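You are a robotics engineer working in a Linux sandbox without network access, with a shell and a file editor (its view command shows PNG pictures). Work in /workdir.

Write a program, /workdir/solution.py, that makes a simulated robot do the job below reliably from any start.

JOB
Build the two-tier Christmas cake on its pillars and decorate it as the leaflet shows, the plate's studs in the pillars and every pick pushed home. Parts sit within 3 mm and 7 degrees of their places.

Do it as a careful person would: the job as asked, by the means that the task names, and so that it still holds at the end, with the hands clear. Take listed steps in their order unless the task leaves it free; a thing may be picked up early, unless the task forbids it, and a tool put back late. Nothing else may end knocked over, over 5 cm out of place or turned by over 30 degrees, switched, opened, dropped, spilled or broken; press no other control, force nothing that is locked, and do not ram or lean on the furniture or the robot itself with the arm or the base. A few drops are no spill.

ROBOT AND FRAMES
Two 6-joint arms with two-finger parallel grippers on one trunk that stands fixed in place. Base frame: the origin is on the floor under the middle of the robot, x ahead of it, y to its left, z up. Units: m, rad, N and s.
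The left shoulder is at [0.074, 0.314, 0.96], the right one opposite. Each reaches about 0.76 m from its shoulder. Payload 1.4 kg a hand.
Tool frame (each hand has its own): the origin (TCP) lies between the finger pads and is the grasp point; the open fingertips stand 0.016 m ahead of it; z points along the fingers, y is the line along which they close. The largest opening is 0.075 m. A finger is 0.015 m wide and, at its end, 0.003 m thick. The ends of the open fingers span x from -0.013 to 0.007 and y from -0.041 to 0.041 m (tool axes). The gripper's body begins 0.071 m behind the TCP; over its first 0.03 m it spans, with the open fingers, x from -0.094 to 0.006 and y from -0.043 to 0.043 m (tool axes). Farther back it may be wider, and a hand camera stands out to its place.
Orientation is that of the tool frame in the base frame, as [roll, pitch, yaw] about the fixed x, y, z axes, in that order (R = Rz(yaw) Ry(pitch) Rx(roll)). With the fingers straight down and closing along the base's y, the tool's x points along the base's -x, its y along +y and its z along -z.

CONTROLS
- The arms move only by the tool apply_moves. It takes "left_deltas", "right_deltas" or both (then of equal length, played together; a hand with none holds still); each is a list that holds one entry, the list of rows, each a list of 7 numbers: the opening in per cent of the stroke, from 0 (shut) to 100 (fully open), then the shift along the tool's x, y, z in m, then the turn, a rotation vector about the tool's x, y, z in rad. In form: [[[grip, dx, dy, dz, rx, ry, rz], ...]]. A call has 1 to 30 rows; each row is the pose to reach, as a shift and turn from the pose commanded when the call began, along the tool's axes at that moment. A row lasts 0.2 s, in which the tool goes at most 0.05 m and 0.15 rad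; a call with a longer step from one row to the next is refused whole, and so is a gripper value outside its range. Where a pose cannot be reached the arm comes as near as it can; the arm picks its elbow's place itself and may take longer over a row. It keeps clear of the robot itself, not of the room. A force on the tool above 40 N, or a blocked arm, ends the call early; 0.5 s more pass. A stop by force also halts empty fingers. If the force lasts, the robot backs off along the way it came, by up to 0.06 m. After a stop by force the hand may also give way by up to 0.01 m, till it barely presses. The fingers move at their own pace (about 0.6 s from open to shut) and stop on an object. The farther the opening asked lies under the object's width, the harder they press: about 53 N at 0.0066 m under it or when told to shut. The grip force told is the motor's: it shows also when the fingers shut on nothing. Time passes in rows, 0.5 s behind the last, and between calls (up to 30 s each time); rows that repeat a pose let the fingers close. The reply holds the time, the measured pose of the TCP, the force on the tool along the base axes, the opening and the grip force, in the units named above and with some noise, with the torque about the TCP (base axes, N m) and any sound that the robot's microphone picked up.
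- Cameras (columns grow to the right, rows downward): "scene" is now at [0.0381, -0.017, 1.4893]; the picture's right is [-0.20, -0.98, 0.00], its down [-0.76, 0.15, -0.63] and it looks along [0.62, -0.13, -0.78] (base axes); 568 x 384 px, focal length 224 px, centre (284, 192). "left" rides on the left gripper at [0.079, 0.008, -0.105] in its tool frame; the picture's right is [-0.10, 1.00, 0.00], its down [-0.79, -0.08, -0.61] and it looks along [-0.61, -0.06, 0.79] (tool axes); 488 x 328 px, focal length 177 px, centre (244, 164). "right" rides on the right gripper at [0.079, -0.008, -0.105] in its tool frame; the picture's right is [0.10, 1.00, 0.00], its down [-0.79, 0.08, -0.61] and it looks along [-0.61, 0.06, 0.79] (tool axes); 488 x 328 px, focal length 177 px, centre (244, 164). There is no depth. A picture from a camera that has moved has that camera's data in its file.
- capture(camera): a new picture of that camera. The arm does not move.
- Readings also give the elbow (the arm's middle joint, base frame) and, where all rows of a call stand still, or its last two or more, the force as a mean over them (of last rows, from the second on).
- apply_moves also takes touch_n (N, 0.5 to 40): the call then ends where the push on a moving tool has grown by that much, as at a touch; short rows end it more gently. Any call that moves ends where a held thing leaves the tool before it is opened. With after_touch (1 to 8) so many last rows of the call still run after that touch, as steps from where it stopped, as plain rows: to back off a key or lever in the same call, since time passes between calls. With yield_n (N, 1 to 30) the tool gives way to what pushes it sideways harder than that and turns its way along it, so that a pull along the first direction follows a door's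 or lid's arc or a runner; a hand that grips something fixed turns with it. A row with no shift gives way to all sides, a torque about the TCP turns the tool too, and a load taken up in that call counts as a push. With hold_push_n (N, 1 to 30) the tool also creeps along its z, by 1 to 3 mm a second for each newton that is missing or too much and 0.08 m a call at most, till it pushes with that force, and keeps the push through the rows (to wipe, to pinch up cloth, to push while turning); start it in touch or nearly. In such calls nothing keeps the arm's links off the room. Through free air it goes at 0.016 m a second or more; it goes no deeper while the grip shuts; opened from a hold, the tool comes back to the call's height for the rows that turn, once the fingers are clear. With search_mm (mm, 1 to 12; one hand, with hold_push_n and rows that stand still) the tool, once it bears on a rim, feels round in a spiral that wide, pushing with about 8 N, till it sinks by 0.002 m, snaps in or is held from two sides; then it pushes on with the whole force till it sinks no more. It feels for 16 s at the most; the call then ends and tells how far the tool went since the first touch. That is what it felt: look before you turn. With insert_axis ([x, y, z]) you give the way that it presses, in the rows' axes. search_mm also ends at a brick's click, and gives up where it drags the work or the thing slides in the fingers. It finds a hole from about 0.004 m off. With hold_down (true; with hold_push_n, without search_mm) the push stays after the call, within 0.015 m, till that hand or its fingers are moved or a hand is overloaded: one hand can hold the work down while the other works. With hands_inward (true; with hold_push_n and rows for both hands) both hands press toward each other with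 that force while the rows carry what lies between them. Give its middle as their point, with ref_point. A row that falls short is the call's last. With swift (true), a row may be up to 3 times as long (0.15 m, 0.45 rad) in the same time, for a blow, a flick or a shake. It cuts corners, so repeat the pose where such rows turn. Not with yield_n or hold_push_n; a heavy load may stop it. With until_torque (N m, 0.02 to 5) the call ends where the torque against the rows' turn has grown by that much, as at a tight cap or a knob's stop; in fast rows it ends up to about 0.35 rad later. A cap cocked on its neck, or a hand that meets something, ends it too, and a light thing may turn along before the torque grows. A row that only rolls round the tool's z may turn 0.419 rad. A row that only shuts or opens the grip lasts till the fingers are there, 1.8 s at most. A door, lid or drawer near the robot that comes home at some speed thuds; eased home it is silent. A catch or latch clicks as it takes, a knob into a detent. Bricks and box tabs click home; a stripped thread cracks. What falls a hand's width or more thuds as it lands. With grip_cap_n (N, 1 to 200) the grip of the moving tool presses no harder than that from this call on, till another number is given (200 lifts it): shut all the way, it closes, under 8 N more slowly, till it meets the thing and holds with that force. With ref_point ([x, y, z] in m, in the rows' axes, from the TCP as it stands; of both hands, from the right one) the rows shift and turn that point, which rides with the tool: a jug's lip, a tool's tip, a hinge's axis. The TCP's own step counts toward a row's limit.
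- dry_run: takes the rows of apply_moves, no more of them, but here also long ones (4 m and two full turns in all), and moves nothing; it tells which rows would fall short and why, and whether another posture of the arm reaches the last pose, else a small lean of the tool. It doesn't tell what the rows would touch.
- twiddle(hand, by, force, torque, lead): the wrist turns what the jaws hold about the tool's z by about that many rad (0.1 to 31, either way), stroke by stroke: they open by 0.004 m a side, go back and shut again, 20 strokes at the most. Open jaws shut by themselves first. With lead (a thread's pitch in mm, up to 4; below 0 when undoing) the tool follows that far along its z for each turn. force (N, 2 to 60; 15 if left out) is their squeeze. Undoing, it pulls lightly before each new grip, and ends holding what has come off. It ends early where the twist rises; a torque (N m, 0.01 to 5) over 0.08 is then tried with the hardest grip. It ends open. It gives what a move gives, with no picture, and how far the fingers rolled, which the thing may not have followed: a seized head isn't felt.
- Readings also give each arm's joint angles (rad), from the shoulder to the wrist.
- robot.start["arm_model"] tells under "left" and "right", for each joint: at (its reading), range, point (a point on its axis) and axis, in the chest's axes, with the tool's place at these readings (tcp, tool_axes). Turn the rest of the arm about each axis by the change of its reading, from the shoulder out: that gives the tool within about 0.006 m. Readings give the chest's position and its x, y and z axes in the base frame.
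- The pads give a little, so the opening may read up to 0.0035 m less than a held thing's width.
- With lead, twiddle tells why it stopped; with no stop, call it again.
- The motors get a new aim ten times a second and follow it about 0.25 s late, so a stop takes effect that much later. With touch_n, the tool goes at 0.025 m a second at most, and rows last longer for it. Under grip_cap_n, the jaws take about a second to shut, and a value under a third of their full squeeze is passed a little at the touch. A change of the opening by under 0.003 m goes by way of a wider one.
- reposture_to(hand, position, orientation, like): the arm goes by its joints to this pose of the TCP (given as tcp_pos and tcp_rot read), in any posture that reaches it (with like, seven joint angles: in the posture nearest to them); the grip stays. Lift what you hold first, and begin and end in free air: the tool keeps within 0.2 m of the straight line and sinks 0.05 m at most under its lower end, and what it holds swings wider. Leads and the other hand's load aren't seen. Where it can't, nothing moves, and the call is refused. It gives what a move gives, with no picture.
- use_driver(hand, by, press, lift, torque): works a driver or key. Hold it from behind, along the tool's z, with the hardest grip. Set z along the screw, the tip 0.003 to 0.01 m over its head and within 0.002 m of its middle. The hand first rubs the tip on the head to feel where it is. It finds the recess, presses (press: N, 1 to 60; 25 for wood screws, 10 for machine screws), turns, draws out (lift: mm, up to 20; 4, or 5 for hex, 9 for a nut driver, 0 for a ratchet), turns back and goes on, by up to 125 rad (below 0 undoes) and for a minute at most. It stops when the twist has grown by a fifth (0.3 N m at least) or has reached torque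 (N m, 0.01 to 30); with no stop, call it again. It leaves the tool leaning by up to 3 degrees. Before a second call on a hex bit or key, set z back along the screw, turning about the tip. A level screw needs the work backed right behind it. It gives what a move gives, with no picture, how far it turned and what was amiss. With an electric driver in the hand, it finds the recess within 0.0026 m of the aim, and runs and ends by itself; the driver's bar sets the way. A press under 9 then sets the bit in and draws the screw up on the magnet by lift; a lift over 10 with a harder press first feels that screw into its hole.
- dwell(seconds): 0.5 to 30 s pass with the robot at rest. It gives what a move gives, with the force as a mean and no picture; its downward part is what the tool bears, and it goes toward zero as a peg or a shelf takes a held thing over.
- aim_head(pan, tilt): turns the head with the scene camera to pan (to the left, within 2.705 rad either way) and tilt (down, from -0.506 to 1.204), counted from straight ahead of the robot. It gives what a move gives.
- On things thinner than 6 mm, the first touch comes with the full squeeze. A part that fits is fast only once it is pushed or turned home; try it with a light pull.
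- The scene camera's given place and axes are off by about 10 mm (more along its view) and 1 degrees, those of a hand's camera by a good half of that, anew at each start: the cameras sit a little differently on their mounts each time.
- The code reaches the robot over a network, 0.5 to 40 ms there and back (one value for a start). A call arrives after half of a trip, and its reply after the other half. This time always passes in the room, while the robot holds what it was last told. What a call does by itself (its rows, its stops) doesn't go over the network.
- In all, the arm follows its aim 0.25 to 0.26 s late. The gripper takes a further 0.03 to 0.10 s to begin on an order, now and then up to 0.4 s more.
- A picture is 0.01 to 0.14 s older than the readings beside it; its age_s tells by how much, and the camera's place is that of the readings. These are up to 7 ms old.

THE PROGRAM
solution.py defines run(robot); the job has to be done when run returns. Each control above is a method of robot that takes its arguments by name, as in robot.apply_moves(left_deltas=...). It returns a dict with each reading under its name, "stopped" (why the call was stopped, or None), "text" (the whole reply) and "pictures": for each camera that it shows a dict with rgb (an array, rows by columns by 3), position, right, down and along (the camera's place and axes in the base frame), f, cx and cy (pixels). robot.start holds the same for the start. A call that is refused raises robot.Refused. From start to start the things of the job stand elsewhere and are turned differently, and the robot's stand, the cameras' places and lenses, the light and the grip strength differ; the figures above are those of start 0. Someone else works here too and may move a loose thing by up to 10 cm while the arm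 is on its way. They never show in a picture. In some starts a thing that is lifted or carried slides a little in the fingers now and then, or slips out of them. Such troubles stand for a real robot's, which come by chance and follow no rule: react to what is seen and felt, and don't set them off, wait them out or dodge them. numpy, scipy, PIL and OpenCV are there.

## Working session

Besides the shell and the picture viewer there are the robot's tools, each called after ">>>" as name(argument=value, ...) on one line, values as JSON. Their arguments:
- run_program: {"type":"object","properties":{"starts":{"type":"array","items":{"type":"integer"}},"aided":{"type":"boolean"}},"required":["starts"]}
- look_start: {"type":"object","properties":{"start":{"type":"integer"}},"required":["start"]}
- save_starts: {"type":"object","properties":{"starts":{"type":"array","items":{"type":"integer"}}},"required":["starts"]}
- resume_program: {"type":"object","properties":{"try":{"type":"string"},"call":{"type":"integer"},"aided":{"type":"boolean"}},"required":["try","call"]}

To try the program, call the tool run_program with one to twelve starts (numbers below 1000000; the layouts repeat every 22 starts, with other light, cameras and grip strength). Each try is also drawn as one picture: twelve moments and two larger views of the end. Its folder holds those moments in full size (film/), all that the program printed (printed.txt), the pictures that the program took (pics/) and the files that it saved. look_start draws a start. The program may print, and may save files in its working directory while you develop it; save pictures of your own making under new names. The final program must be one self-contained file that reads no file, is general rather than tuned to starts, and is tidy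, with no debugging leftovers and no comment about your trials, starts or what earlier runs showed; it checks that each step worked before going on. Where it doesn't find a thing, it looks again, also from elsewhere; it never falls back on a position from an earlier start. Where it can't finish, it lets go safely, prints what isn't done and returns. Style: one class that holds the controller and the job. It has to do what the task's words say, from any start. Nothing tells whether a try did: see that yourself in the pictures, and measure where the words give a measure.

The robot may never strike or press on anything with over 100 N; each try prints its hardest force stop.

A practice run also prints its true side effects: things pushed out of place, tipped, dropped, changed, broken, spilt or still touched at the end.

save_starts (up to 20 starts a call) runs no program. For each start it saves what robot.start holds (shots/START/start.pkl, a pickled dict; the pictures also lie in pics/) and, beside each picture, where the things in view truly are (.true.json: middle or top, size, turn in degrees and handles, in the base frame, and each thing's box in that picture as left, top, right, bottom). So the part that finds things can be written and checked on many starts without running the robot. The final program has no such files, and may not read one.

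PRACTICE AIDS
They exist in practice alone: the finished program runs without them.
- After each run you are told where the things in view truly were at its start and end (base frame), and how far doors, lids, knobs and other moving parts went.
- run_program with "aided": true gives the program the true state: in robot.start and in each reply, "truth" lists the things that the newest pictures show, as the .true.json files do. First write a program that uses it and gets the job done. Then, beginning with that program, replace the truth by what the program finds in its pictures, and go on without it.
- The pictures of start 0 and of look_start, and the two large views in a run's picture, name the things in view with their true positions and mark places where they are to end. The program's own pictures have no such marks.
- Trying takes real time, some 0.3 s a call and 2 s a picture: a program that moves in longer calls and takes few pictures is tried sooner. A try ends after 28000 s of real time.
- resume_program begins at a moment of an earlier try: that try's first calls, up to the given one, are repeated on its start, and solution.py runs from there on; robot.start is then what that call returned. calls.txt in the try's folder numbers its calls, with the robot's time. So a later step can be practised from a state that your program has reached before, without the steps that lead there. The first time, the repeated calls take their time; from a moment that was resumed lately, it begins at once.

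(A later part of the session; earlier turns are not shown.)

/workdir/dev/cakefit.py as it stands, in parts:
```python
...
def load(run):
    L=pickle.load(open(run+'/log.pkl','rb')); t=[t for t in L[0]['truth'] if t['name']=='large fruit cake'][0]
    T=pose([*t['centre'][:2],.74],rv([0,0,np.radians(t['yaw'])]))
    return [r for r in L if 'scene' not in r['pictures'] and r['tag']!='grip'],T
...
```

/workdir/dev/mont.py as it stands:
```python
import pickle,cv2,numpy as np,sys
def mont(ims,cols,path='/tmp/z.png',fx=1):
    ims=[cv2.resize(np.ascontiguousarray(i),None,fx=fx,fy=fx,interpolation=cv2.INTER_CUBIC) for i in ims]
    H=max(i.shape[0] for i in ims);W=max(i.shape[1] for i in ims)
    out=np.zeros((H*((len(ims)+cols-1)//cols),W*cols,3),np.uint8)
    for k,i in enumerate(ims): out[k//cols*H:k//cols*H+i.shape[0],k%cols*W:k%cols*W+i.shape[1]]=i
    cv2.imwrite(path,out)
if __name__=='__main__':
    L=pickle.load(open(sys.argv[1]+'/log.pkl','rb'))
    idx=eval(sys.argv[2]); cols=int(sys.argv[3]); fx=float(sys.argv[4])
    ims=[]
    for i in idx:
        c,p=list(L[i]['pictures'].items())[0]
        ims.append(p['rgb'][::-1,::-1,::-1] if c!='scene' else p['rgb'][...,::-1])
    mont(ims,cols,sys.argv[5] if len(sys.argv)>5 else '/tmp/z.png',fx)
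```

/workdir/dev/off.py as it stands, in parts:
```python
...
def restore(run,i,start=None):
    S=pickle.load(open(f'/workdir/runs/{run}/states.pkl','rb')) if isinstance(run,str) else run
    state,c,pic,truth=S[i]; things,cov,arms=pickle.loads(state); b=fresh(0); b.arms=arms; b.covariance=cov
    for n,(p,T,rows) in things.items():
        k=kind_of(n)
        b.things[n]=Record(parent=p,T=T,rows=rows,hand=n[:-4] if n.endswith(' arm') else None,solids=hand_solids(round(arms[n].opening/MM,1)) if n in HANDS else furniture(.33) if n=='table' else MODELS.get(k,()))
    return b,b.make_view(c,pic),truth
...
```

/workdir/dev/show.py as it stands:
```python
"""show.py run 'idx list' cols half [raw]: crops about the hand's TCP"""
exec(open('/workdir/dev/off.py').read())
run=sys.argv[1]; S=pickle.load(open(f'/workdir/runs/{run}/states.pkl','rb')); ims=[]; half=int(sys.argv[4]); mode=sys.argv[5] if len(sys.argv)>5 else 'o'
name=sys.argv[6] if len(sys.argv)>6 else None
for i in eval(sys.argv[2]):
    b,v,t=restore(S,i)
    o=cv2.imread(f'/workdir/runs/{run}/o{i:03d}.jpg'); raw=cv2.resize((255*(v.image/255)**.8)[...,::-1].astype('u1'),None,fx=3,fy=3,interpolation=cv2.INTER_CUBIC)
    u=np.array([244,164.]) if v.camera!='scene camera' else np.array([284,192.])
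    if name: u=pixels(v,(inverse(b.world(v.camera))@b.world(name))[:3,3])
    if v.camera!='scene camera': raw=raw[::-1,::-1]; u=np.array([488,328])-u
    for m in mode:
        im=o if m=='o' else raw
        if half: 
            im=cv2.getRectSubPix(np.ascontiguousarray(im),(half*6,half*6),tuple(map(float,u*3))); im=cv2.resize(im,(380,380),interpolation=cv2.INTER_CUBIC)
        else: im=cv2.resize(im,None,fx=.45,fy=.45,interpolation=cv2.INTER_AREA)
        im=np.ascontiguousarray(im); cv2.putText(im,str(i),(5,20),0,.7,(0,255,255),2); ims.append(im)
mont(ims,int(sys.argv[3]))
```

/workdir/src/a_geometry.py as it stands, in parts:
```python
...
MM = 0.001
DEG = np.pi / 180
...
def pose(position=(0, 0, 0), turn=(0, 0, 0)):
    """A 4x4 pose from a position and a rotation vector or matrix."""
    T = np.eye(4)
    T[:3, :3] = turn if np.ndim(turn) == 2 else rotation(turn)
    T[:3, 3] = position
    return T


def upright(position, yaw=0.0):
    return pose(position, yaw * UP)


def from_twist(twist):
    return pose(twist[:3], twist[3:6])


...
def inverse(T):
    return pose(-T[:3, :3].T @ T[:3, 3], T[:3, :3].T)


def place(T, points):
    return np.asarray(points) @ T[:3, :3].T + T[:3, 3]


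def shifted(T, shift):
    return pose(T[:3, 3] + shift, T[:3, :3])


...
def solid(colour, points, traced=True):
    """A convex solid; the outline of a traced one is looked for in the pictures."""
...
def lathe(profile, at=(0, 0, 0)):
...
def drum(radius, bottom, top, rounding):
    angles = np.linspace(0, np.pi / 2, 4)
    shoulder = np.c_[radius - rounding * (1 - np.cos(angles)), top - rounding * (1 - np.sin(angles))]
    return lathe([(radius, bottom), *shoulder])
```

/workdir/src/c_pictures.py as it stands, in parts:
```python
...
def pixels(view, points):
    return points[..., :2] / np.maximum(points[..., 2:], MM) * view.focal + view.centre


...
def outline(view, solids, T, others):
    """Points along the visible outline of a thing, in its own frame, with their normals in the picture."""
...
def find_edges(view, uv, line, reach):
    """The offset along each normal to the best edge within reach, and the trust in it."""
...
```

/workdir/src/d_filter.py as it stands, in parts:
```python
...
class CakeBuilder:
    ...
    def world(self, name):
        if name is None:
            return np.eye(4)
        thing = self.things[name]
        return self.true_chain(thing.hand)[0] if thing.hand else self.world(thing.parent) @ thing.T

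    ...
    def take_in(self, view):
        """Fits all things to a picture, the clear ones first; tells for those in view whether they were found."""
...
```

>>> run_program(starts=[0,5,6,2], aided=true)

```text
start 0: the program ran to its end; ended at 239 s after 173 calls; force stops 0; side effects: tc holly1 is still touched; picture: runs/031_start0/film.png
truly, at the start (base frame, m): large fruit cake middle [0.57, 0.027, 0.783], turned -101.0 degrees; cake pillar middle [0.521, 0.359, 0.817], turned -79.0 degrees; holly pick middle [0.377, 0.327, 0.773], turned -79.0 degrees; cake pillar middle [0.532, 0.3, 0.817], turned -79.0 degrees; holly pick middle [0.387, 0.27, 0.773], turned -39.0 degrees; cake pillar middle [0.543, 0.241, 0.817], turned -79.0 degrees; holly pick middle [0.396, 0.212, 0.773], turned 1.0 degrees; sugar fir tree middle [0.446, 0.315, 0.792], turned -79.0 degrees; separator plate middle [0.474, -0.34, 0.763], turned -71.0 degrees; small fruit cake middle [0.585, -0.183, 0.77], turned -85.0 degrees; snowflake topper middle [0.459, 0.246, 0.789], turned -79.0 degrees; pillar block middle [0.463, 0.288, 0.758], turned -79.0 degrees
truly, at the end (base frame, m): large fruit cake middle [0.57, 0.027, 0.783], turned -101.0 degrees; cake pillar middle [0.521, 0.359, 0.817], turned -79.0 degrees; holly pick middle [0.377, 0.327, 0.773], turned -79.0 degrees; cake pillar middle [0.532, 0.301, 0.817], turned -79.0 degrees; holly pick middle [0.386, 0.271, 0.774], turned -31.0 degrees; cake pillar middle [0.543, 0.242, 0.817], turned -79.0 degrees; holly pick middle [0.594, -0.035, 0.824], turned -2.0 degrees; sugar fir tree middle [0.57, 0.027, 0.843], turned -108.0 degrees; separator plate middle [0.474, -0.34, 0.763], turned -71.0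 degrees; small fruit cake middle [0.585, -0.183, 0.77], turned -85.0 degrees; snowflake topper middle [0.459, 0.246, 0.789], turned -79.0 degrees; pillar block middle [0.463, 0.288, 0.758], turned -79.0 degrees
#3 c8 tree left tilt 30 cost 0.96 29.8
#29 c89 tree [0.4 0.4 0.5 0.3 -0.1 0.0] true [0.57, 0.027, 0.843] tilt 0 yaw -108.0 | est 0.5631 0.0300 0.8439 lean 0.4 yaw -110
#29 c89 holly 3 left tilt 40 cost 1.33 121.7
#49 c149 holly 3 [1.0 -0.2 0.4 1.0 1.0 -0.9] true [0.594, -0.035, 0.824] tilt 0 yaw -2.0 | est 0.5872 -0.0312 0.8247 lean 1.3 yaw -1
#49 c149 holly 2 left tilt 35 cost 1.12 203.2
   [call 170 stopped: stopped in row 5 (left hand): the held thing left the tool; the commanded pose is now the measured one]
#54 c170 TROUBLE the robot was stopped: stopped in row 5 (left hand): the held thing left the tool; the commanded pose is now the measured one 238.8

start 5: the program ran to its end; ended at 148 s after 92 calls; force stops 0; side effects: tc holly2 is still touched; picture: runs/031_start5/film.png
truly, at the start (base frame, m): large fruit cake middle [0.564, -0.054, 0.783], turned -108.0 degrees; cake pillar middle [0.577, 0.324, 0.817], turned -85.0 degrees; holly pick middle [0.431, 0.306, 0.773], turned -85.0 degrees; cake pillar middle [0.582, 0.264, 0.817], turned -85.0 degrees; holly pick middle [0.435, 0.248, 0.773], turned -45.0 degrees; cake pillar middle [0.587, 0.204, 0.817], turned -85.0 degrees; holly pick middle [0.438, 0.189, 0.773], turned -5.0 degrees; sugar fir tree middle [0.498, 0.287, 0.792], turned -85.0 degrees; separator plate middle [0.463, -0.41, 0.763], turned -98.0 degrees; small fruit cake middle [0.627, -0.3, 0.77], turned -74.0 degrees; snowflake topper middle [0.504, 0.217, 0.789], turned -85.0 degrees; pillar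 block middle [0.512, 0.258, 0.758], turned -85.0 degrees
truly, at the end (base frame, m): large fruit cake middle [0.564, -0.054, 0.783], turned -108.0 degrees; cake pillar middle [0.577, 0.324, 0.817], turned -85.0 degrees; holly pick middle [0.431, 0.306, 0.773], turned -85.0 degrees; cake pillar middle [0.582, 0.264, 0.817], turned -85.0 degrees; holly pick middle [0.435, 0.248, 0.773], turned -45.0 degrees; cake pillar middle [0.587, 0.204, 0.817], turned -85.0 degrees; holly pick middle [0.438, 0.19, 0.773], turned 4.0 degrees; sugar fir tree middle [0.564, -0.053, 0.843], turned -123.0 degrees; separator plate middle [0.463, -0.41, 0.763], turned -98.0 degrees; small fruit cake middle [0.627, -0.3, 0.77], turned -74.0 degrees; snowflake topper middle [0.504, 0.217, 0.789], turned -85.0 degrees; pillar block middle [0.512, 0.258, 0.758], turned -85.0 degrees
#3 c9 tree left tilt 45 cost 1.13 31.2
#21 c69 tree [-0.5 0.5 0.5 0.1 0.0 0.5] true [0.564, -0.053, 0.843] tilt 0 yaw -123.0 | est 0.5687 -0.0560 0.8437 lean 0.2 yaw -117
#21 c69 holly 3 right tilt 40 cost 1.39 109.4
   [call 89 stopped: stopped in row 6 (right hand): the held thing left the tool; the commanded pose is now the measured one]
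#26 c89 TROUBLE the robot was stopped: stopped in row 6 (right hand): the held thing left the tool; the commanded pose is now the measured one 147.7

start 6: the program ran to its end; ended at 312 s after 209 calls; force stops 0; side effects: tc holly1 is still touched; picture: runs/031_start6/film.png
truly, at the start (base frame, m): large fruit cake middle [0.617, -0.05, 0.783], turned -87.0 degrees; cake pillar middle [0.627, 0.241, 0.817], turned -99.0 degrees; holly pick middle [0.481, 0.259, 0.773], turned -99.0 degrees; cake pillar middle [0.617, 0.182, 0.817], turned -99.0 degrees; holly pick middle [0.471, 0.202, 0.773], turned -59.0 degrees; cake pillar middle [0.608, 0.123, 0.817], turned -99.0 degrees; holly pick middle [0.46, 0.144, 0.773], turned -19.0 degrees; sugar fir tree middle [0.541, 0.224, 0.792], turned -99.0 degrees; separator plate middle [0.483, -0.381, 0.763], turned -127.0 degrees; small fruit cake middle [0.66, -0.263, 0.77], turned -72.0 degrees; snowflake topper middle [0.53, 0.155, 0.789], turned -99.0 degrees
truly, at the end (base frame, m): large fruit cake middle [0.617, -0.05, 0.783], turned -87.0 degrees; cake pillar middle [0.627, 0.241, 0.817], turned -99.0 degrees; holly pick middle [0.651, 0.01, 0.824], turned -118.0 degrees; cake pillar middle [0.617, 0.182, 0.817], turned -99.0 degrees; holly pick middle [0.472, 0.202, 0.773], turned -57.0 degrees; cake pillar middle [0.608, 0.123, 0.817], turned -99.0 degrees; holly pick middle [0.658, -0.107, 0.824], turned -76.0 degrees; sugar fir tree middle [0.617, -0.05, 0.843], turned -121.0 degrees; separator plate middle [0.483, -0.381, 0.763], turned -127.0 degrees; small fruit cake middle [0.66, -0.263, 0.77], turned -72.0 degrees; snowflake topper middle [0.53, 0.155, 0.789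], turned -99.0 degrees; pillar block middle [0.548, 0.193, 0.758], turned -99.0 degrees
#3 c9 tree left tilt 55 cost 1.20 30.7
#21 c69 tree [-0.2 0.7 0.5 0.6 0.0 -0.6] true [0.617, -0.05, 0.843] tilt 0 yaw -121.0 | est 0.6210 -0.0449 0.8437 lean 0.7 yaw -127
#21 c69 holly 3 right tilt 45 cost 1.43 111.1
#39 c129 holly 3 [0.3 0.4 0.3 -0.5 -0.3 0.1] true [0.658, -0.107, 0.824] tilt 0 yaw -76.0 | est 0.6623 -0.1029 0.8244 lean 0.6 yaw -76
#39 c129 holly 1 left tilt 50 cost 1.40 193.0
#57 c186 holly 1 [0.1 0.9 0.4 -0.5 0.2 -1.2] true [0.651, 0.01, 0.824] tilt 0 yaw -118.0 | est 0.6547 0.0150 0.8246 lean 0.4 yaw -118
#57 c186 holly 2 left tilt 40 cost 1.27 273.8
   [call 206 stopped: stopped in row 5 (left hand): the held thing left the tool; the commanded pose is now the measured one]
#62 c206 TROUBLE the robot was stopped: stopped in row 5 (left hand): the held thing left the tool; the commanded pose is now the measured one 311.1

start 2: the program ran to its end; ended at 895 s after 638 calls; force stops 0; side effects: tc upper broken; picture: runs/031_start2/film.png
truly, at the start (base frame, m): large fruit cake middle [0.598, -0.034, 0.783], turned -73.0 degrees; cake pillar middle [0.634, 0.291, 0.817], turned -111.0 degrees; holly pick middle [0.495, 0.34, 0.773], turned -111.0 degrees; cake pillar middle [0.612, 0.235, 0.817], turned -111.0 degrees; holly pick middle [0.473, 0.286, 0.773], turned -71.0 degrees; cake pillar middle [0.59, 0.179, 0.817], turned -111.0 degrees; holly pick middle [0.45, 0.232, 0.773], turned -31.0 degrees; sugar fir tree middle [0.546, 0.293, 0.792], turned -111.0 degrees; separator plate middle [0.466, -0.339, 0.763], turned -94.0 degrees; small fruit cake middle [0.717, -0.264, 0.77], turned -73.0 degrees; snowflake topper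 middle [0.521, 0.228, 0.789], turned -111.0 degrees; pillar block middle [0.547, 0.261, 0.758], turned -111.0 degrees
truly, at the end (base frame, m): large fruit cake middle [0.598, -0.034, 0.783], turned -73.0 degrees; cake pillar middle [0.647, -0.018, 0.825], turned -152.0 degrees; holly pick middle [0.534, -0.056, 0.824], turned -123.0 degrees; cake pillar middle [0.56, 0.002, 0.825], turned -139.0 degrees; holly pick middle [0.616, 0.032, 0.824], turned -113.0 degrees; cake pillar middle [0.586, -0.085, 0.825], turned -130.0 degrees; sugar fir tree middle [0.598, -0.034, 0.843], turned -142.0 degrees; separator plate middle [0.597, -0.035, 0.912], turned -73.0 degrees; small fruit cake middle [0.597, -0.035, 0.932], turned -76.0 degrees; snowflake topper middle [0.521, 0.228, 0.789], turned -111.0 degrees; pillar block middle [0.547, 0.261, 0.758], turned -111.0 degrees; two-tier fruitcake leaflet middle [0.919, 0.025, 0.873], turned -86.0 degrees
#3 c8 tree left tilt 50 cost 1.17 29.4
#21 c64 tree [-0.8 0.5 0.2 0.3 0.1 -0.4] true [0.598, -0.034, 0.843] tilt 0 yaw -142.0 | est 0.6139 -0.0539 0.8434 lean 0.3 yaw -145
#21 c64 holly 3 right tilt 45 cost 1.33 106.4
#41 c126 holly 3 [0.2 1.1 -0.0 -0.9 0.7 -0.2] true [0.651, -0.08, 0.824] tilt 0 yaw -75.0 | est 0.6609 -0.1073 0.8242 lean 1.1 yaw -76
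#41 c126 holly 2 left tilt 45 cost 1.41 189.0
#59 c185 holly 2 [0.5 -0.0 0.1 -0.8 -0.2 -0.6] true [0.615, 0.032, 0.824] tilt 0 yaw -113.0 | est 0.6309 0.0042 0.8244 lean 0.9 yaw -116
#59 c185 holly 1 left tilt 40 cost 1.39 270.1
#77 c244 holly 1 [-0.3 0.4 0.3 0.4 -0.1 -0.0] true [0.534, -0.056, 0.824] tilt 0 yaw -123.0 | est 0.5451 -0.0809 0.8245 lean 0.4 yaw -126
#77 c244 pillar 1 left tilt 70 cost 1.27 354.1
#97 c320 pillar 1 [-0.2 0.8 0.6 -0.1 0.4 -0.7] true [0.647, -0.019, 0.825] tilt 0 yaw -153.0 | est 0.6597 -0.0492 0.8256 lean 0.7 yaw -156
#97 c320 pillar 3 left tilt 65 cost 1.14 455.8
#121 c403 pillar 3 [-0.2 0.8 1.0 -2.1 -0.8 0.2] true [0.586, -0.084, 0.825] tilt 0 yaw -131.0 | est 0.5961 -0.1115 0.8254 lean 2.1 yaw -135
#121 c403 pillar 2 left tilt 50 cost 0.88 554.4
#145 c488 pillar 2 [0.1 0.4 0.8 -0.2 0.1 -0.2] true [0.559, 0.001, 0.825] tilt 0 yaw -140.0 | est 0.5727 -0.0240 0.8252 lean 0.2 yaw -146
#145 c490 plate search True true [0.466, -0.339, 0.763] tilt 0 yaw -94.0 | est 0.4623 -0.3595 0.7640 lean 0.0 yaw 24
#145 c490 plate right tilt 45 cost 0.80 649.3
#170 c555 plate [1.0 -0.4 1.8 0.2 0.2 -0.0] true [0.598, -0.033, 0.912] tilt 0 yaw -73.0 | est 0.6096 -0.0615 0.9122 lean 0.3 yaw 44
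#170 c555 plan True [440.0 -200.0 740.0] 52.0 0.0 0.0 0.6 730.5
#172 c572 dragged [440.0 -200.0 740.0] true [0.429, -0.183, 0.77] tilt 0 yaw -62.0 | est 0.4340 -0.2023 0.7704 lean 0.0 yaw -0
#172 c572 plan False [434.0 -202.4 740.1] 52.0 0.0 0.0 0.0 791.2
#192 c618 released [-1.1 6.6 24.3 0.5 -6.2 -3.6] true [0.597, -0.035, 0.932] tilt 0 yaw -76.0 | est 0.6047 -0.0544 0.9570 lean 6.2 yaw -4
#192 c620 snowflake left tilt 60 cost 1.08 873.6
#196 c635 TROUBLE the snowflake is not seen where it should be 894.2
```

```bash
cd /workdir && for s in 0 5 6 2; do ls -l --time-style=full-iso runs/031_start$s/{o000.jpg,states.pkl} | awk '{print $7,$9}'; done; for s in 0 5 6 2; do echo == $s; grep -E "holly.*tilt .* cost|at grasp|in hand|TROUBLE" runs/031_start$s/log.txt | cut -c1-190; done; tail -8 runs/031_start5/calls.txt
```

```text
19:56:18.597963082 runs/031_start0/o000.jpg
20:00:17.345973152 runs/031_start0/states.pkl
19:56:24.725963340 runs/031_start5/o000.jpg
19:58:49.113969430 runs/031_start5/states.pkl
19:56:23.897963305 runs/031_start6/o000.jpg
20:01:39.009976596 runs/031_start6/states.pkl
19:56:21.725963213 runs/031_start2/o000.jpg
20:22:38.710029728 runs/031_start2/states.pkl
== 0
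#7 c24 at grasp [0.3 1.5 -0.7 -0.5 0.2 -0.4]
#9 c28 in hand 30.2 [-0.1 -0.5 1.0 0.7 -0.5 -0.7] true [0.443, 0.316, 0.824] tilt 1 yaw -77.0 | est 0.4325 0.3139 0.8249 lean 1.0 yaw -79
#29 c89 == holly 3 left tilt 40 cost 1.33 121.7
#33 c107 at grasp [-0.8 0.6 -0.8 0.0 -0.1 0.0]
#35 c111 in hand 18.6 [-2.7 0.8 -1.9 -1.2 1.4 -1.2] true [0.395, 0.213, 0.806] tilt 1 yaw -2.0 | est 0.3879 0.2127 0.8068 lean 1.4 yaw -0
#49 c149 == holly 2 left tilt 35 cost 1.12 203.2
#53 c167 at grasp [2.3 1.2 -0.9 -0.3 0.3 0.1]
#54 c170 == TROUBLE the robot was stopped: stopped in row 5 (left hand): the held thing left the tool; the commanded pose is now the measured one 238.8
== 5
#7 c26 at grasp [-0.3 -0.8 -0.6 0.8 -0.2 0.7]
#9 c30 in hand 26.6 [-0.2 -1.7 -0.5 -0.7 0.6 3.6] true [0.497, 0.286, 0.824] tilt 1 yaw -86.0 | est 0.4998 0.2846 0.8239 lean 0.6 yaw -82
#21 c69 == holly 3 right tilt 40 cost 1.39 109.4
#25 c86 at grasp [-2.5 1.5 1.2 -0.2 -0.8 -0.1]
#26 c89 == TROUBLE the robot was stopped: stopped in row 6 (right hand): the held thing left the tool; the commanded pose is now the measured one 147.7
== 6
#7 c25 at grasp [1.0 0.6 0.4 -0.4 -0.1 -0.6]
#9 c29 in hand 26.7 [-0.0 -1.1 0.5 -0.3 0.4 -2.7] true [0.54, 0.225, 0.824] tilt 0 yaw -99.0 | est 0.5378 0.2278 0.8247 lean 0.6 yaw -102
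#21 c69 == holly 3 right tilt 45 cost 1.43 111.1
#25 c86 at grasp [1.9 0.3 0.2 -0.3 0.1 0.0]
#27 c90 in hand 18.9 [-0.5 -3.0 0.7 -2.5 1.3 1.9] true [0.459, 0.143, 0.804] tilt 2 yaw -17.0 | est 0.4616 0.1482 0.8041 lean 2.4 yaw -17
#39 c129 == holly 1 left tilt 50 cost 1.40 193.0
#43 c145 at grasp [-0.6 0.1 -0.3 0.0 -0.4 0.1]
#45 c149 in hand 18.7 [-0.0 -1.8 -2.1 0.0 0.9 2.5] true [0.479, 0.259, 0.806] tilt 0 yaw -99.0 | est 0.4811 0.2648 0.8062 lean 0.2 yaw -97
#57 c186 == holly 2 left tilt 40 cost 1.27 273.8
#61 c203 at grasp [1.2 0.2 -0.3 0.1 0.1 0.1]
#62 c206 == TROUBLE the robot was stopped: stopped in row 5 (left hand): the held thing left the tool; the commanded pose is now the measured one 311.1
== 2
#7 c25 at grasp [-0.6 -1.7 -0.6 -0.2 -0.4 -0.1]
#9 c29 in hand 25.4 [0.7 -2.2 -1.3 -1.9 -0.5 -2.5] true [0.545, 0.292, 0.823] tilt 1 yaw -113.0 | est 0.5742 0.2718 0.8226 lean 0.9 yaw -116
#21 c64 == holly 3 right tilt 45 cost 1.33 106.4
#25 c81 at grasp [1.8 -0.1 -0.3 -0.0 0.0 0.1]
#27 c85 in hand 26.4 [-0.3 -0.1 1.3 -2.3 0.5 1.7] true [0.449, 0.231, 0.8] tilt 0 yaw -30.0 | est 0.4734 0.2130 0.8001 lean 1.8 yaw -31
#41 c126 == holly 2 left tilt 45 cost 1.41 189.0
#45 c142 at grasp [0.5 -1.2 -1.0 0.3 -0.2 -0.0]
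#47 c146 in hand 18.6 [-0.0 -3.2 -2.3 -2.6 0.4 1.2] true [0.474, 0.285, 0.806] tilt 1 yaw -72.0 | est 0.4998 0.2656 0.8060 lean 1.8 yaw -73
#59 c185 == holly 1 left tilt 40 cost 1.39 270.1
#63 c202 at grasp [0.7 -0.5 -0.0 -0.1 -0.1 0.0]
#65 c206 in hand 18.9 [0.2 -1.9 -0.8 -2.0 0.6 -0.2] true [0.493, 0.34, 0.805] tilt 0 yaw -111.0 | est 0.5241 0.3183 0.8053 lean 1.4 yaw -115
#81 c260 at grasp [-1.2 -0.2 0.6 -0.1 -0.2 0.2]
#83 c264 in hand 20.1 [1.4 -3.3 -1.8 -1.3 -0.4 1.4] true [0.634, 0.291, 0.857] tilt 0 yaw -111.0 | est 0.6585 0.2631 0.8576 lean 1.0 yaw -113
#101 c334 at grasp [-0.3 -1.7 0.3 -0.0 -0.2 -0.2]
#103 c338 in hand 20.1 [-0.6 -3.4 -1.6 -2.9 0.6 -2.4] true [0.59, 0.179, 0.859] tilt 1 yaw -111.0 | est 0.6102 0.1516 0.8595 lean 2.5 yaw -113
#125 c419 at grasp [1.5 -0.8 0.8 0.1 0.4 0.2]
#127 c423 in hand 19.8 [0.1 -1.7 0.8 -1.4 -0.1 -2.5] true [0.612, 0.235, 0.858] tilt 1 yaw -111.0 | est 0.6352 0.2081 0.8576 lean 1.7 yaw -117
#150 c505 at grasp [-1.0 0.2 -0.1 -0.1 -0.2 0.0]
#152 c509 in hand 10.9 [-2.0 1.2 -1.4 0.2 0.6 -0.2] true [0.463, -0.338, 0.785] tilt 1 yaw -94.0 | est 0.4601 -0.3583 0.7852 lean 0.9 yaw 23
#196 c635 == TROUBLE the snowflake is not seen where it should be 894.2
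85 142.3 s apply_moves
86 142.3 s capture
87 145.7 s apply_moves
88 145.7 s capture
89 147.7 s apply_moves
90 147.7 s capture
91 147.9 s capture
92 148.2 s capture
```

```bash
cd /workdir && sed -n '/checkpoint small/,$p' runs/031_start2/log.txt | cut -c1-250; tail -26 runs/031_start2/fits.txt | cut -c1-260
```

```text
#170 c555 checkpoint small
#170 c555 == plan True [440.0 -200.0 740.0] 52.0 0.0 0.0 0.6 730.5
#171 c563 lag 55.0 [-0.9 -0.8 3.5] [-0.2, -0.2, 4.1]
#171 c564 lag 40.0 [-1.2 0.2 4.2] [1.9, -0.7, 2.9]
#171 c565 lag 25.0 [3.1 -0.5 4.8] [5.3, -0.5, 0.4]
#171 c566 lag 10.0 [5.4 0.5 2.5] [-0.6, -1.4, 0.1]
#171 c567 lag 10.0 [5.9 0.2 4.3] [4.1, 0.4, -0.3]
#172 c572 == dragged [440.0 -200.0 740.0] true [0.429, -0.183, 0.77] tilt 0 yaw -62.0 | est 0.4340 -0.2023 0.7704 lean 0.0 yaw -0
#172 c572 == plan False [434.0 -202.4 740.1] 52.0 0.0 0.0 0.0 791.2
#174 c580 carry [433.7 -202.1 740.0] 0.0 0.0 (array([2.4, 2.4, -2.8]), [-1.9, 2.2, 1.0]) (array([2.1, 0.4, 1.0]), [0.0, -0.2, 1.0])
#176 c583 carry [433.5 -202.0 740.0] 0.0 0.0 (array([-0.1, 0.4, -0.7]), [-1.3, 2.4, 0.8]) (array([-0.6, -0.1, 0.1]), [0.1, -0.3, 1.3])
#176 c584 carry [433.5 -202.0 740.0] 0 6 (array([1.6, 6.5, -5.8]), [-0.7, 6.5, 1.0]) (array([-1.6, -3.1, -2.2]), [-1.5, -6.5, 1.1])
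#176 c585 carry [433.5 -202.0 770.0] 0 6 (array([2.4, 8.3, -2.6]), [0.8, 2.8, -3.4]) (array([1.0, -3.2, 0.7]), [0.4, -3.9, -4.6])
#178 c587 true [0.431, -0.185, 0.794] tilt 1 yaw -63.0 | est 0.4384 -0.2034 0.7962 lean 2.1 yaw -4
#178 c588 carry [433.5 -202.0 957.5] 0 6 (array([1.7, 3.5, -2.6]), [-1.3, 6.4, -2.7]) (array([0.9, -1.5, 1.0]), [0.5, -4.1, -4.1])
#180 c590 true [0.429, -0.186, 0.977] tilt 1 yaw -63.0 | est 0.4352 -0.2009 0.9795 lean 2.0 yaw -6
#180 c591 carry [609.7 -60.8 957.6] 0 6 (array([6.2, 8.2, -4.4]), [-5.2, 7.9, -3.8]) (array([3.9, -6.1, -2.1]), [-3.3, -6.9, -4.4])
#182 c593 over peg [3.2 -3.1 46.6 -1.5 -2.6 -4.8] true [0.596, -0.036, 0.977] tilt 1 yaw -62.0 | est 0.6114 -0.0630 0.9795 lean 3.0 yaw -5 true [0.598, -0.033, 0.912] tilt 0 yaw -73.0 | est 0.6095 -0.0608 0.9121 lean 0.3 yaw 45
#184 c597 over peg [-0.4 -0.5 38.5 -2.6 -1.7 -2.7] true [0.593, -0.034, 0.968] tilt 6 yaw -62.0 | est 0.6080 -0.0598 0.9714 lean 3.2 yaw -3 true [0.598, -0.033, 0.912] tilt 0 yaw -73.0 | est 0.6094 -0.0608 0.9121 lean 0.3 yaw 45
#186 c600 over peg [-0.3 -2.5 36.6 -3.5 -0.4 -2.9] true [0.592, -0.034, 0.968] tilt 6 yaw -62.0 | est 0.6089 -0.0614 0.9695 lean 3.5 yaw -3 true [0.598, -0.033, 0.912] tilt 0 yaw -73.0 | est 0.6094 -0.0608 0.9121 lean 0.3 yaw 45
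#188 c606 on peg [2.0 2.1 30.5 1.4 -0.4 -4.3] true [0.594, -0.032, 0.962] tilt 1 yaw -64.0 | est 0.6110 -0.0594 0.9634 lean 1.5 yaw -4
#190 c611 on peg [4.3 7.7 31.4 -0.6 -6.2 -4.3] true [0.597, -0.033, 0.96] tilt 2 yaw -64.0 | est 0.6101 -0.0526 0.9641 lean 6.3 yaw -4
#190 c615 carry [609.1 -60.8 906.6] 0.0 0.0 (array([1.3, 2.3, 1.5]), [2.8, -2.6, 1.0]) (array([1.6, -4.3, -2.2]), [-1.0, 0.0, 1.3])
#190 c616 carry [559.3 -60.8 932.5] 0.0 0.0 (array([-1.0, -0.7, -0.2]), [2.9, -2.0, 0.7]) (array([-0.3, 0.2, 0.9]), [2.4, 0.4, 0.3])
#192 c618 == released [-1.1 6.6 24.3 0.5 -6.2 -3.6] true [0.597, -0.035, 0.932] tilt 0 yaw -76.0 | est 0.6047 -0.0544 0.9570 lean 6.2 yaw -4
#192 c620 checkpoint flake
#192 c620 == snowflake left tilt 60 cost 1.08 873.6
#196 c635 == TROUBLE the snowflake is not seen where it should be 894.2
#173 c579 left ALL:573/0.83/1.6 cake:195/0.92/1.9 block:30/0.93/1.5 smallcake:150/0.95/0.4 plate:24/0.86/0.9 tree:26/0.63/0.5! holly1:30/0.78/0.8 holly2:16/0.31/0.4! pillar1:14/0.86/0.1 pillar2:46/0.81/0.4 pillar3:23/0.78/1.1 tree:26/0.64/0.5 holly2:16/0.31/0.
#174 c581 left ALL:319/0.83/2.5 cake:150/0.93/0.9 smallcake:147/0.85/1.2
#175 c582 right ALL:330/0.67/1.6 block:52/0.45/0.1! smallcake:170/0.80/0.8 plate:36/0.81/2.7 snowflake:20/0.46/0.5! pillar2:19/0.45/0.7! pillar3:10/0.77/0.2 block:53/0.45/1.3! snowflake:20/0.43/0.3! pillar2:19/0.45/0.7!
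#176 c586 left ALL:325/0.77/2.8 cake:215/0.87/2.8 block:14/0.31/1.2! smallcake:128/0.64/1.4! plate:15/0.87/1.0 holly1:29/0.27/0.5! pillar2:41/0.73/1.7 pillar3:11/1.00/0.2 block:14/0.31/0.8! smallcake:128/0.64/1.3 holly1:29/0.24/0.5!
#177 c587 right ALL:150/0.71/2.5 cake:16/0.88/1.1 block:45/0.63/1.1! smallcake:136/0.61/5.2! plate:16/0.63/1.6! snowflake:23/0.45/0.4! pillar3:13/0.74/0.8 block:42/0.59/0.7 smallcake:135/0.56/5.1 plate:16/0.33/1.6! snowflake:23/0.43/0.3!
#178 c589 left ALL:398/0.74/2.7 cake:104/0.91/1.6 block:17/0.76/1.6 smallcake:127/0.63/2.1! plate:102/0.55/1.4! tree:37/0.96/1.0 holly1:46/0.65/0.9! holly2:15/0.53/0.2! holly3:8/0.00/0.0! pillar2:42/0.79/0.8 pillar3:35/0.76/0.4 smallcake:128/0.61/2.3 plate:102
#179 c590 right ALL:390/0.82/2.0 cake:136/0.94/1.5 block:125/0.80/1.3 smallcake:143/0.51/4.0! tree:10/1.00/0.1 snowflake:22/0.66/0.6! holly1:37/0.65/0.3! pillar2:13/0.46/0.3! pillar3:12/0.61/0.3! smallcake:143/0.51/4.0 snowflake:22/0.64/0.6 holly1:36/0.65/0.4 
#180 c592 left ALL:110/0.81/2.4 smallcake:135/0.51/1.8! plate:123/0.77/1.0 smallcake:136/0.50/1.8!
#181 c593 right ALL:137/0.79/2.4 smallcake:139/0.54/3.0! plate:128/0.77/1.5 smallcake:139/0.53/3.0
#182 c596 left ALL:139/0.78/1.6 cake:10/1.00/0.6 smallcake:122/0.55/1.7! plate:129/0.77/1.6 holly2:15/0.87/0.9 smallcake:121/0.58/1.9
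#183 c597 right ALL:117/0.79/1.0 smallcake:138/0.39/2.4! plate:99/0.76/0.9 holly3:8/0.75/0.7 smallcake:138/0.39/2.6!
#184 c599 left ALL:144/0.79/1.4 cake:11/1.00/0.5 smallcake:123/0.61/1.5! plate:127/0.76/1.2 holly2:19/0.95/0.8 smallcake:123/0.58/1.4
#185 c600 right ALL:116/0.85/0.9 smallcake:140/0.44/1.6! plate:96/0.81/0.6 holly3:8/0.75/0.5 smallcake:141/0.45/1.7!
#186 c605 left ALL:113/0.79/3.0 cake:10/1.00/1.5 smallcake:126/0.55/2.8! plate:100/0.67/2.0! holly2:15/0.93/1.7 smallcake:127/0.57/2.9 plate:106/0.68/1.6
#187 c606 right ALL:114/0.78/4.1 smallcake:138/0.50/2.7! plate:92/0.65/2.0! holly3:15/0.67/1.4! pillar3:9/1.00/0.7 smallcake:138/0.51/2.7 plate:97/0.63/2.6 holly3:15/0.66/2.3
#188 c610 left ALL:131/0.75/1.5 cake:9/1.00/0.7 smallcake:130/0.46/1.6! plate:119/0.76/1.9 holly2:12/1.00/0.9 smallcake:128/0.48/1.9!
#189 c611 right ALL:116/0.84/0.9 smallcake:140/0.53/2.9! plate:102/0.81/0.6 pillar3:8/0.75/0.5 smallcake:140/0.53/2.9
#190 c617 left ALL:443/0.56/2.3 cake:76/0.88/1.5 smallcake:96/0.09/1.8! plate:93/0.68/3.8! tree:26/0.86/0.6 holly2:45/0.80/0.2 holly3:20/0.47/0.3! pillar1:10/0.73/0.3 pillar2:60/0.85/0.9 pillar3:35/0.61/0.4! smallcake:98/0.07/1.3! plate:93/0.68/3.9 holly3:20/0
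#191 c618 right ALL:523/0.58/1.1 cake:57/0.87/0.6 block:28/1.00/0.6 smallcake:134/0.41/6.1! plate:104/0.60/1.8! tree:49/0.98/0.4 holly2:31/0.72/0.3 holly3:30/0.68/0.5! pillar2:55/0.72/1.1 pillar3:61/0.79/1.3 smallcake:134/0.40/6.1! plate:103/0.62/2.0 holly3:30
#192 c623 left left:118/0.97/0.2 ALL:582/0.68/1.2 cake:166/0.93/2.5 block:73/1.00/1.6 smallcake:47/0.11/2.6! plate:55/0.61/0.5! tree:12/0.67/1.0! snowflake:96/0.70/0.5 holly1:24/0.62/0.3! holly2:20/0.45/0.2! pillar1:23/0.96/0.3 pillar2:37/0.83/0.7 pillar3:27/0
#193 c625 left left:118/0.91/0.2 ALL:652/0.65/1.3 cake:212/0.93/2.5 block:108/0.80/2.1 smallcake:33/0.17/0.6! plate:53/0.76/1.1 tree:13/0.67/1.0! snowflake:118/0.63/1.2! holly1:27/0.52/0.8! holly2:20/0.35/0.5! pillar1:21/1.00/0.2 pillar2:41/0.67/1.3! pillar3:2
#194 c627 left left:118/0.96/0.1 ALL:672/0.63/1.7 cake:206/0.89/2.7 block:156/0.70/2.2! smallcake:33/0.15/2.3! plate:41/0.83/0.6 tree:13/0.46/0.8! snowflake:130/0.52/2.4! holly1:14/0.21/0.3! holly2:13/0.46/0.4! pillar1:19/0.89/0.4 pillar2:42/0.63/0.8! pillar3:
#195 c635 left left:118/0.94/0.1 ALL:606/0.48/3.2 cake:175/0.80/1.3 block:123/0.63/3.0! smallcake:40/0.05/1.3! plate:41/0.83/0.5 tree:13/0.57/0.7! snowflake:126/0.46/1.9! holly1:13/0.69/0.8! holly2:13/0.69/0.6! pillar1:19/0.76/0.3 pillar2:42/0.57/0.4! pillar3:
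#196 c636 left left:118/0.93/0.1 ALL:605/0.55/1.7 cake:180/0.84/1.5 block:124/0.60/1.1! smallcake:41/0.05/1.5! plate:41/0.83/0.4 tree:13/0.50/0.5! snowflake:126/0.48/2.6! holly1:13/0.58/0.7! holly2:13/0.62/0.5! pillar1:19/0.83/0.2 pillar2:42/0.65/0.5! pillar3:
#197 c637 right
#198 c638 scene ALL:305/0.73/1.9 cake:84/1.00/0.7 block:88/0.86/1.8 smallcake:45/0.27/0.2! plate:31/0.82/0.8 holly1:22/0.50/0.2! holly2:17/0.29/0.1! pillar2:10/0.92/0.4 smallcake:45/0.27/0.3! holly1:22/0.50/0.2 holly2:17/0.29/0.1!
```

```bash
cd /workdir && python3 dev/show.py 031_start2 '[180,181,182,183]' 2 0 o && cp /tmp/z.png /tmp/z1.png; python3 dev/show.py 031_start2 '[180,181,182,183]' 2 0 r
```

```text
(no output)
```

View /tmp/z1.png

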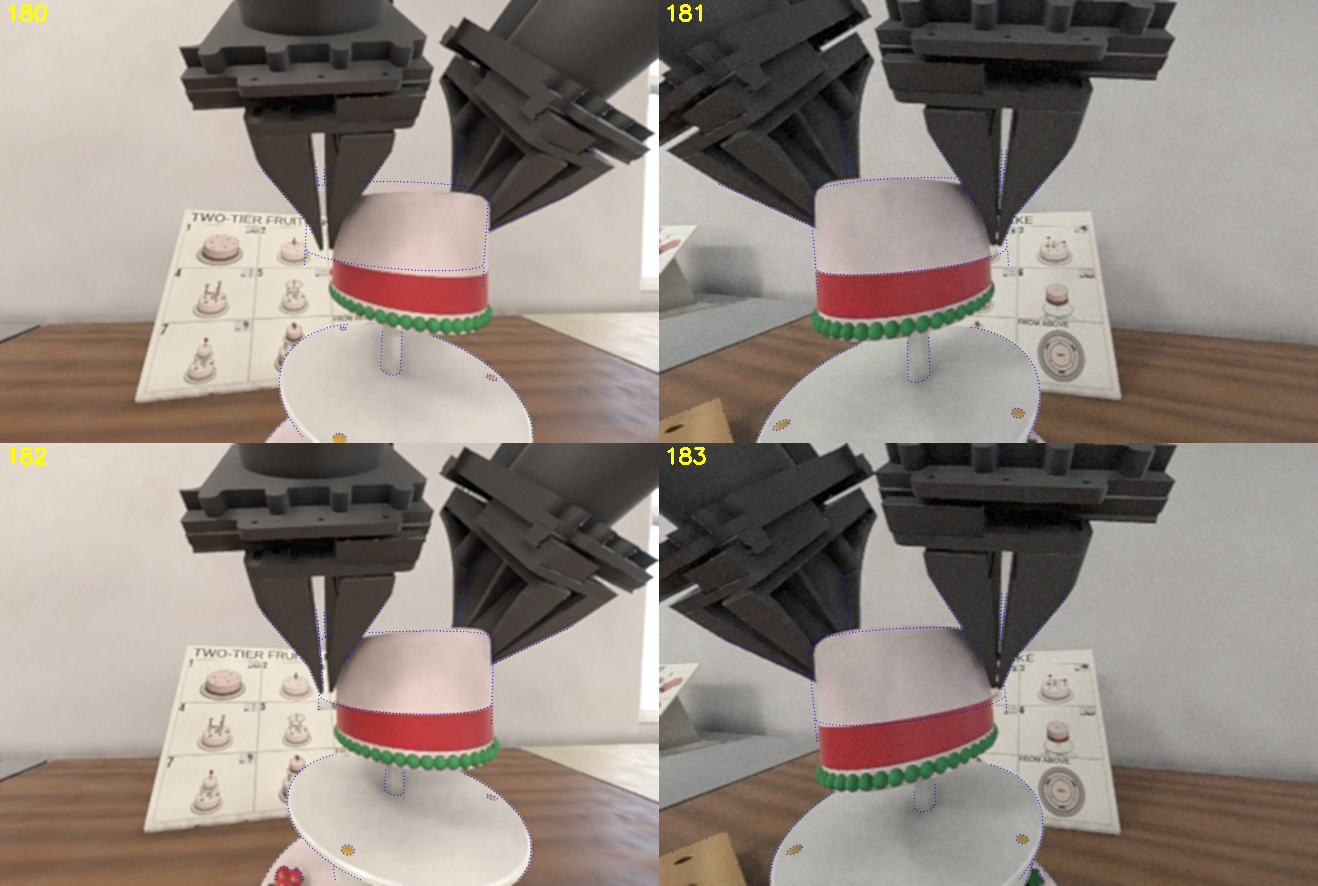

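```bash
cd /workdir && python3 dev/show.py 031_start2 '[174,176,178,180,175,177,179,181,190,191,188,189]' 4 85 r 'small cake'
```

```text
(no output)
```

View /tmp/z.png

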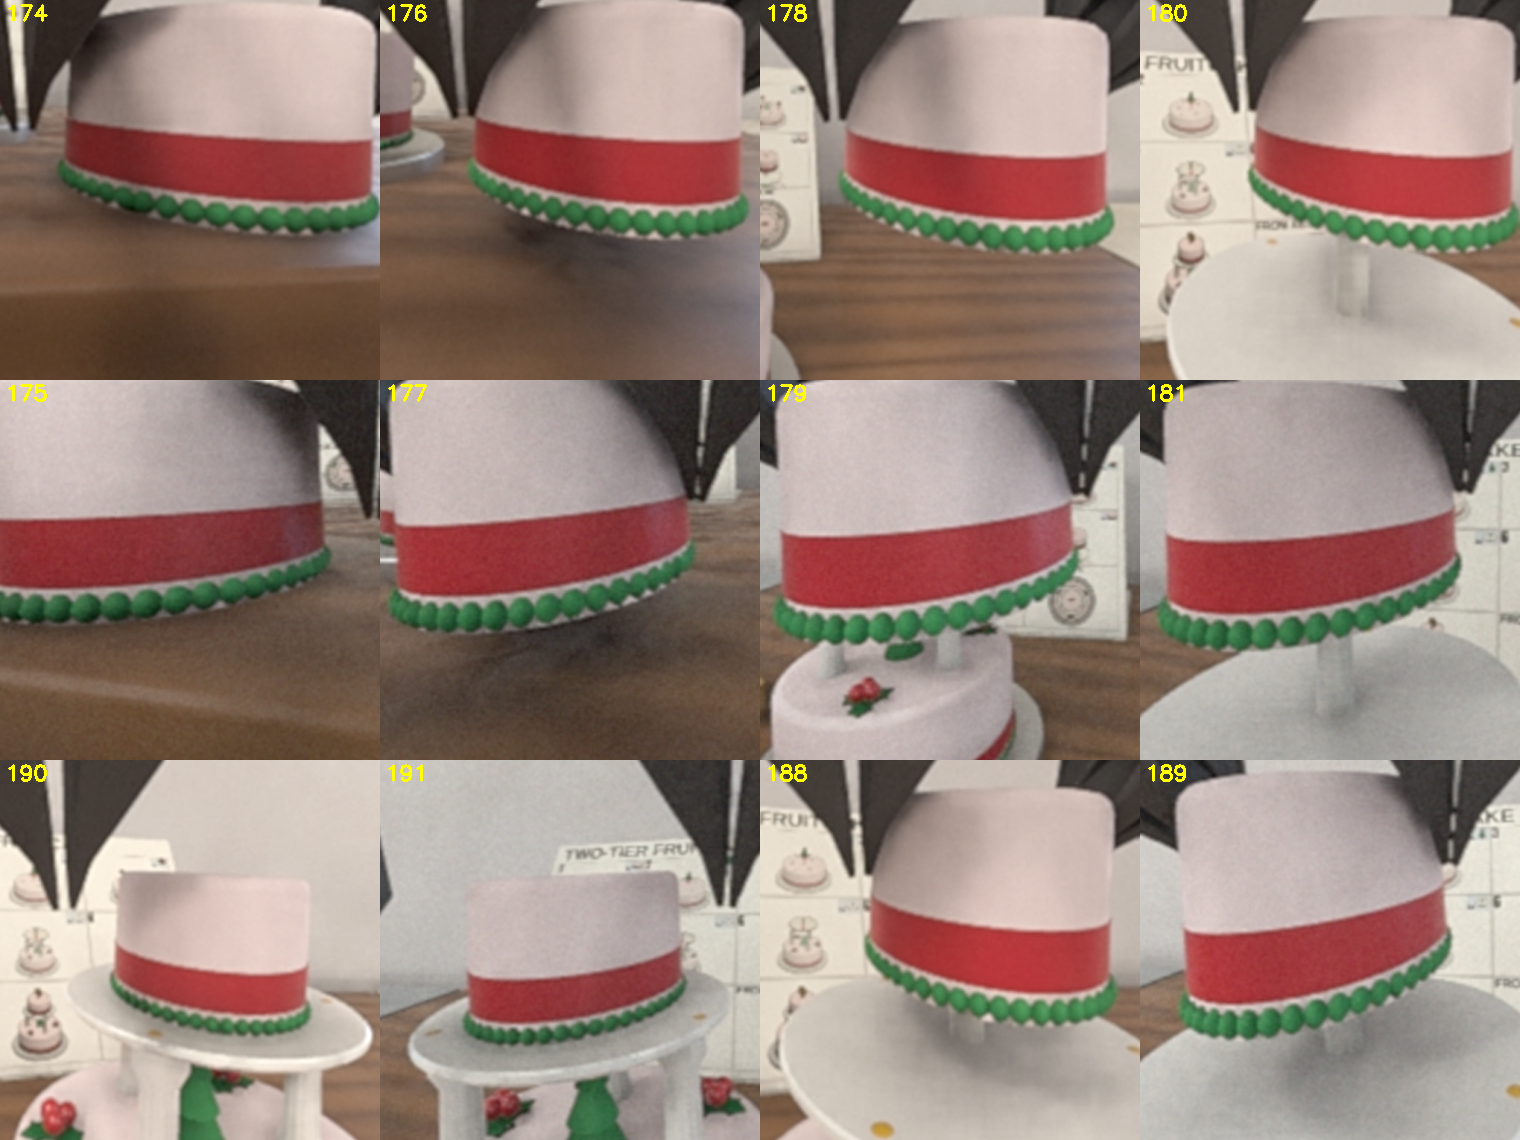

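```bash
cd /workdir && cat > dev/icp.py <<'E'
exec(open('/workdir/dev/off.py').read())
from scipy.optimize import least_squares
def edgepts(v,solids,T,others,reach):
    out=[]
    for k,body in enumerate(solids):
        if not body.traced: continue
        S=[Record(**{**vars(x),'traced':j==k}) for j,x in enumerate(solids)]
        l=outline(v,S,T,others)
        if len(l.points)<3: continue
        uv=pixels(v,place(T,l.points)); o,t=find_edges(v,uv,l,reach); out.append((k,(uv+o[:,None]*l.normals)[t>.5]))
    return out
def sd(v,body,T,pts):
    uv=pixels(v,place(T,body.points)); h=ConvexHull(uv).equations
    return (pts@h[:,:2].T+h[:,2]).max(1)
def icp(build,x,scale,reaches=(8,5,3,2),prior=None):
    """build(x) -> [(view, solids, T, others)]"""
    x=np.array(x,float); x0=x.copy(); scale=np.array(scale,float)
    for r in reaches:
        E=[edgepts(*row,r) for row in build(x)]
        def f(y): return np.concatenate([sd(v,S[k],T,p) for (v,S,T,_),e in zip(build(y*scale),E) for k,p in e]+[(y*scale-x0)/scale])
        R=least_squares(f,x/scale,loss='soft_l1',f_scale=r/5,diff_step=None,max_nfev=15); x=R.x*scale
    return x,np.median(abs(R.fun)),len(R.fun)
def others_of(b,v,name):
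    C=inverse(b.world(v.camera)); return [(x.solids,C@b.world(o)) for o,x in b.things.items() if o!=name and x.solids]
E
cat > /tmp/a.py <<'E'
exec(open('/workdir/dev/icp.py').read())
np.set_printoptions(formatter={'float': lambda x: '%.2f' % x})
S=pickle.load(open('/workdir/runs/031_start2/states.pkl','rb'))
def after(i):
    b,v,_=restore(S,i); b.__class__=Dev; b.notes=''; b.things['small cake'].solids=(); b.take_in(v); return b,v
def small(R=50,lo=8,hi=24.5,rr=50,br=3.6,bz=3.6,top=60.7,sy=1,sx=1,sz=1):
    a=np.linspace(-np.pi/2,np.pi/2,7); k=[sx,sy,sz]
    return [solid('icing',drum(R,hi,top,5.5)*k),solid('red',lathe([(R+.2,lo),(R+.2,hi)])*k),solid('green',lathe(np.c_[rr+br*np.cos(a),bz+br*np.sin(a)])*k),solid('white',lathe([(R,bz),(R,lo)])*k,False)]
views={i:after(i) for i in (174,175,190,191,*range(180,190))}
def rows(idx,solids,Tw): return [(v,solids,inverse(b.world(v.camera))@Tw(b),others_of(b,v,'small cake')) for b,v in (views[i] for i in idx)]
def build(x):
    m=small(50,*x[:6]); return rows((190,),m,lambda b:b.world('plate')@pose((x[6]*MM,x[7]*MM,4*MM)))+rows((191,),m,lambda b:b.world('plate')@pose((x[6]*MM,x[7]*MM,4*MM)))+rows((174,),m,lambda b:shifted(b.world('small cake'),x[8:11]*MM))+rows((175,),m,lambda b:shifted(b.world('small cake'),x[11:14]*MM))
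x,m,n=icp(build,[8,24.5,50,3.6,3.6,60.7]+[0]*8,[3]*14); print(x,m,n); M=x[:6]
for i in range(180,190,2):
    b=views[i+1][0]; T0=upright((inverse(upright(b.world('plate')[:3,3]))@b.world('small cake'))[:3,3])
    t=[t for t in S[i+1][3] if t['name']=='small fruit cake'][0]
    def build(x): return rows((i,i+1),small(50,*M,sy=x[6],sx=x[7],sz=x[8]),lambda b:upright(b.world('plate')[:3,3])@T0@from_twist(x[:6]*[MM,MM,MM,DEG,DEG,DEG]))
    x,m,n=icp(build,[0]*6+[.93,1,1],[10,10,10,8,8,3,.1,.1,.1],(10,7,5,3,2)); T=T0@from_twist(x[:6]*[MM,MM,MM,DEG,DEG,DEG])
    print(i,'origin',T[:3,3]*1e3,'mid',place(T,(0,0,.03))*1e3,'rot',x[3:6],'scale y x z',x[6:],round(m,2),n,'true',(np.array(t['centre'])-[.5975,-.0335,.8972])*1e3,t['tilt'])
E
python3 /tmp/a.py
```

```text
[8.38 23.93 49.68 2.91 3.84 59.95 2.46 3.96 1.71 -0.15 1.05 -2.14 0.99 0.63] 0.24868594801759514 833
180 origin [-2.54 -2.06 49.06] mid [-2.17 -1.97 79.06] rot [-0.18 0.70 -0.64] scale y x z [0.82 0.99 1.01] 0.2 471 true [-1.50 -2.50 79.80] 1
182 origin [-5.47 -2.37 41.52] mid [-4.79 -0.05 71.42] rot [-4.44 1.31 0.06] scale y x z [0.83 1.01 1.01] 0.38 466 true [-4.50 -0.50 70.80] 6
184 origin [-6.44 -3.25 40.09] mid [-5.32 -0.41 69.93] rot [-5.38 2.30 3.18] scale y x z [0.83 1.00 1.01] 0.18 477 true [-5.50 -0.50 70.80] 6
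186 origin [-3.41 1.51 33.42] mid [-2.94 1.52 63.42] rot [-0.01 0.90 1.29] scale y x z [0.83 1.01 1.01] 0.25 477 true [-3.50 1.50 64.80] 1
188 origin [-0.12 -0.09 31.48] mid [-0.47 1.41 61.44] rot [-2.87 -0.65 0.95] scale y x z [0.74 1.01 1.00] 0.29 445 true [-0.50 0.50 62.80] 2
```

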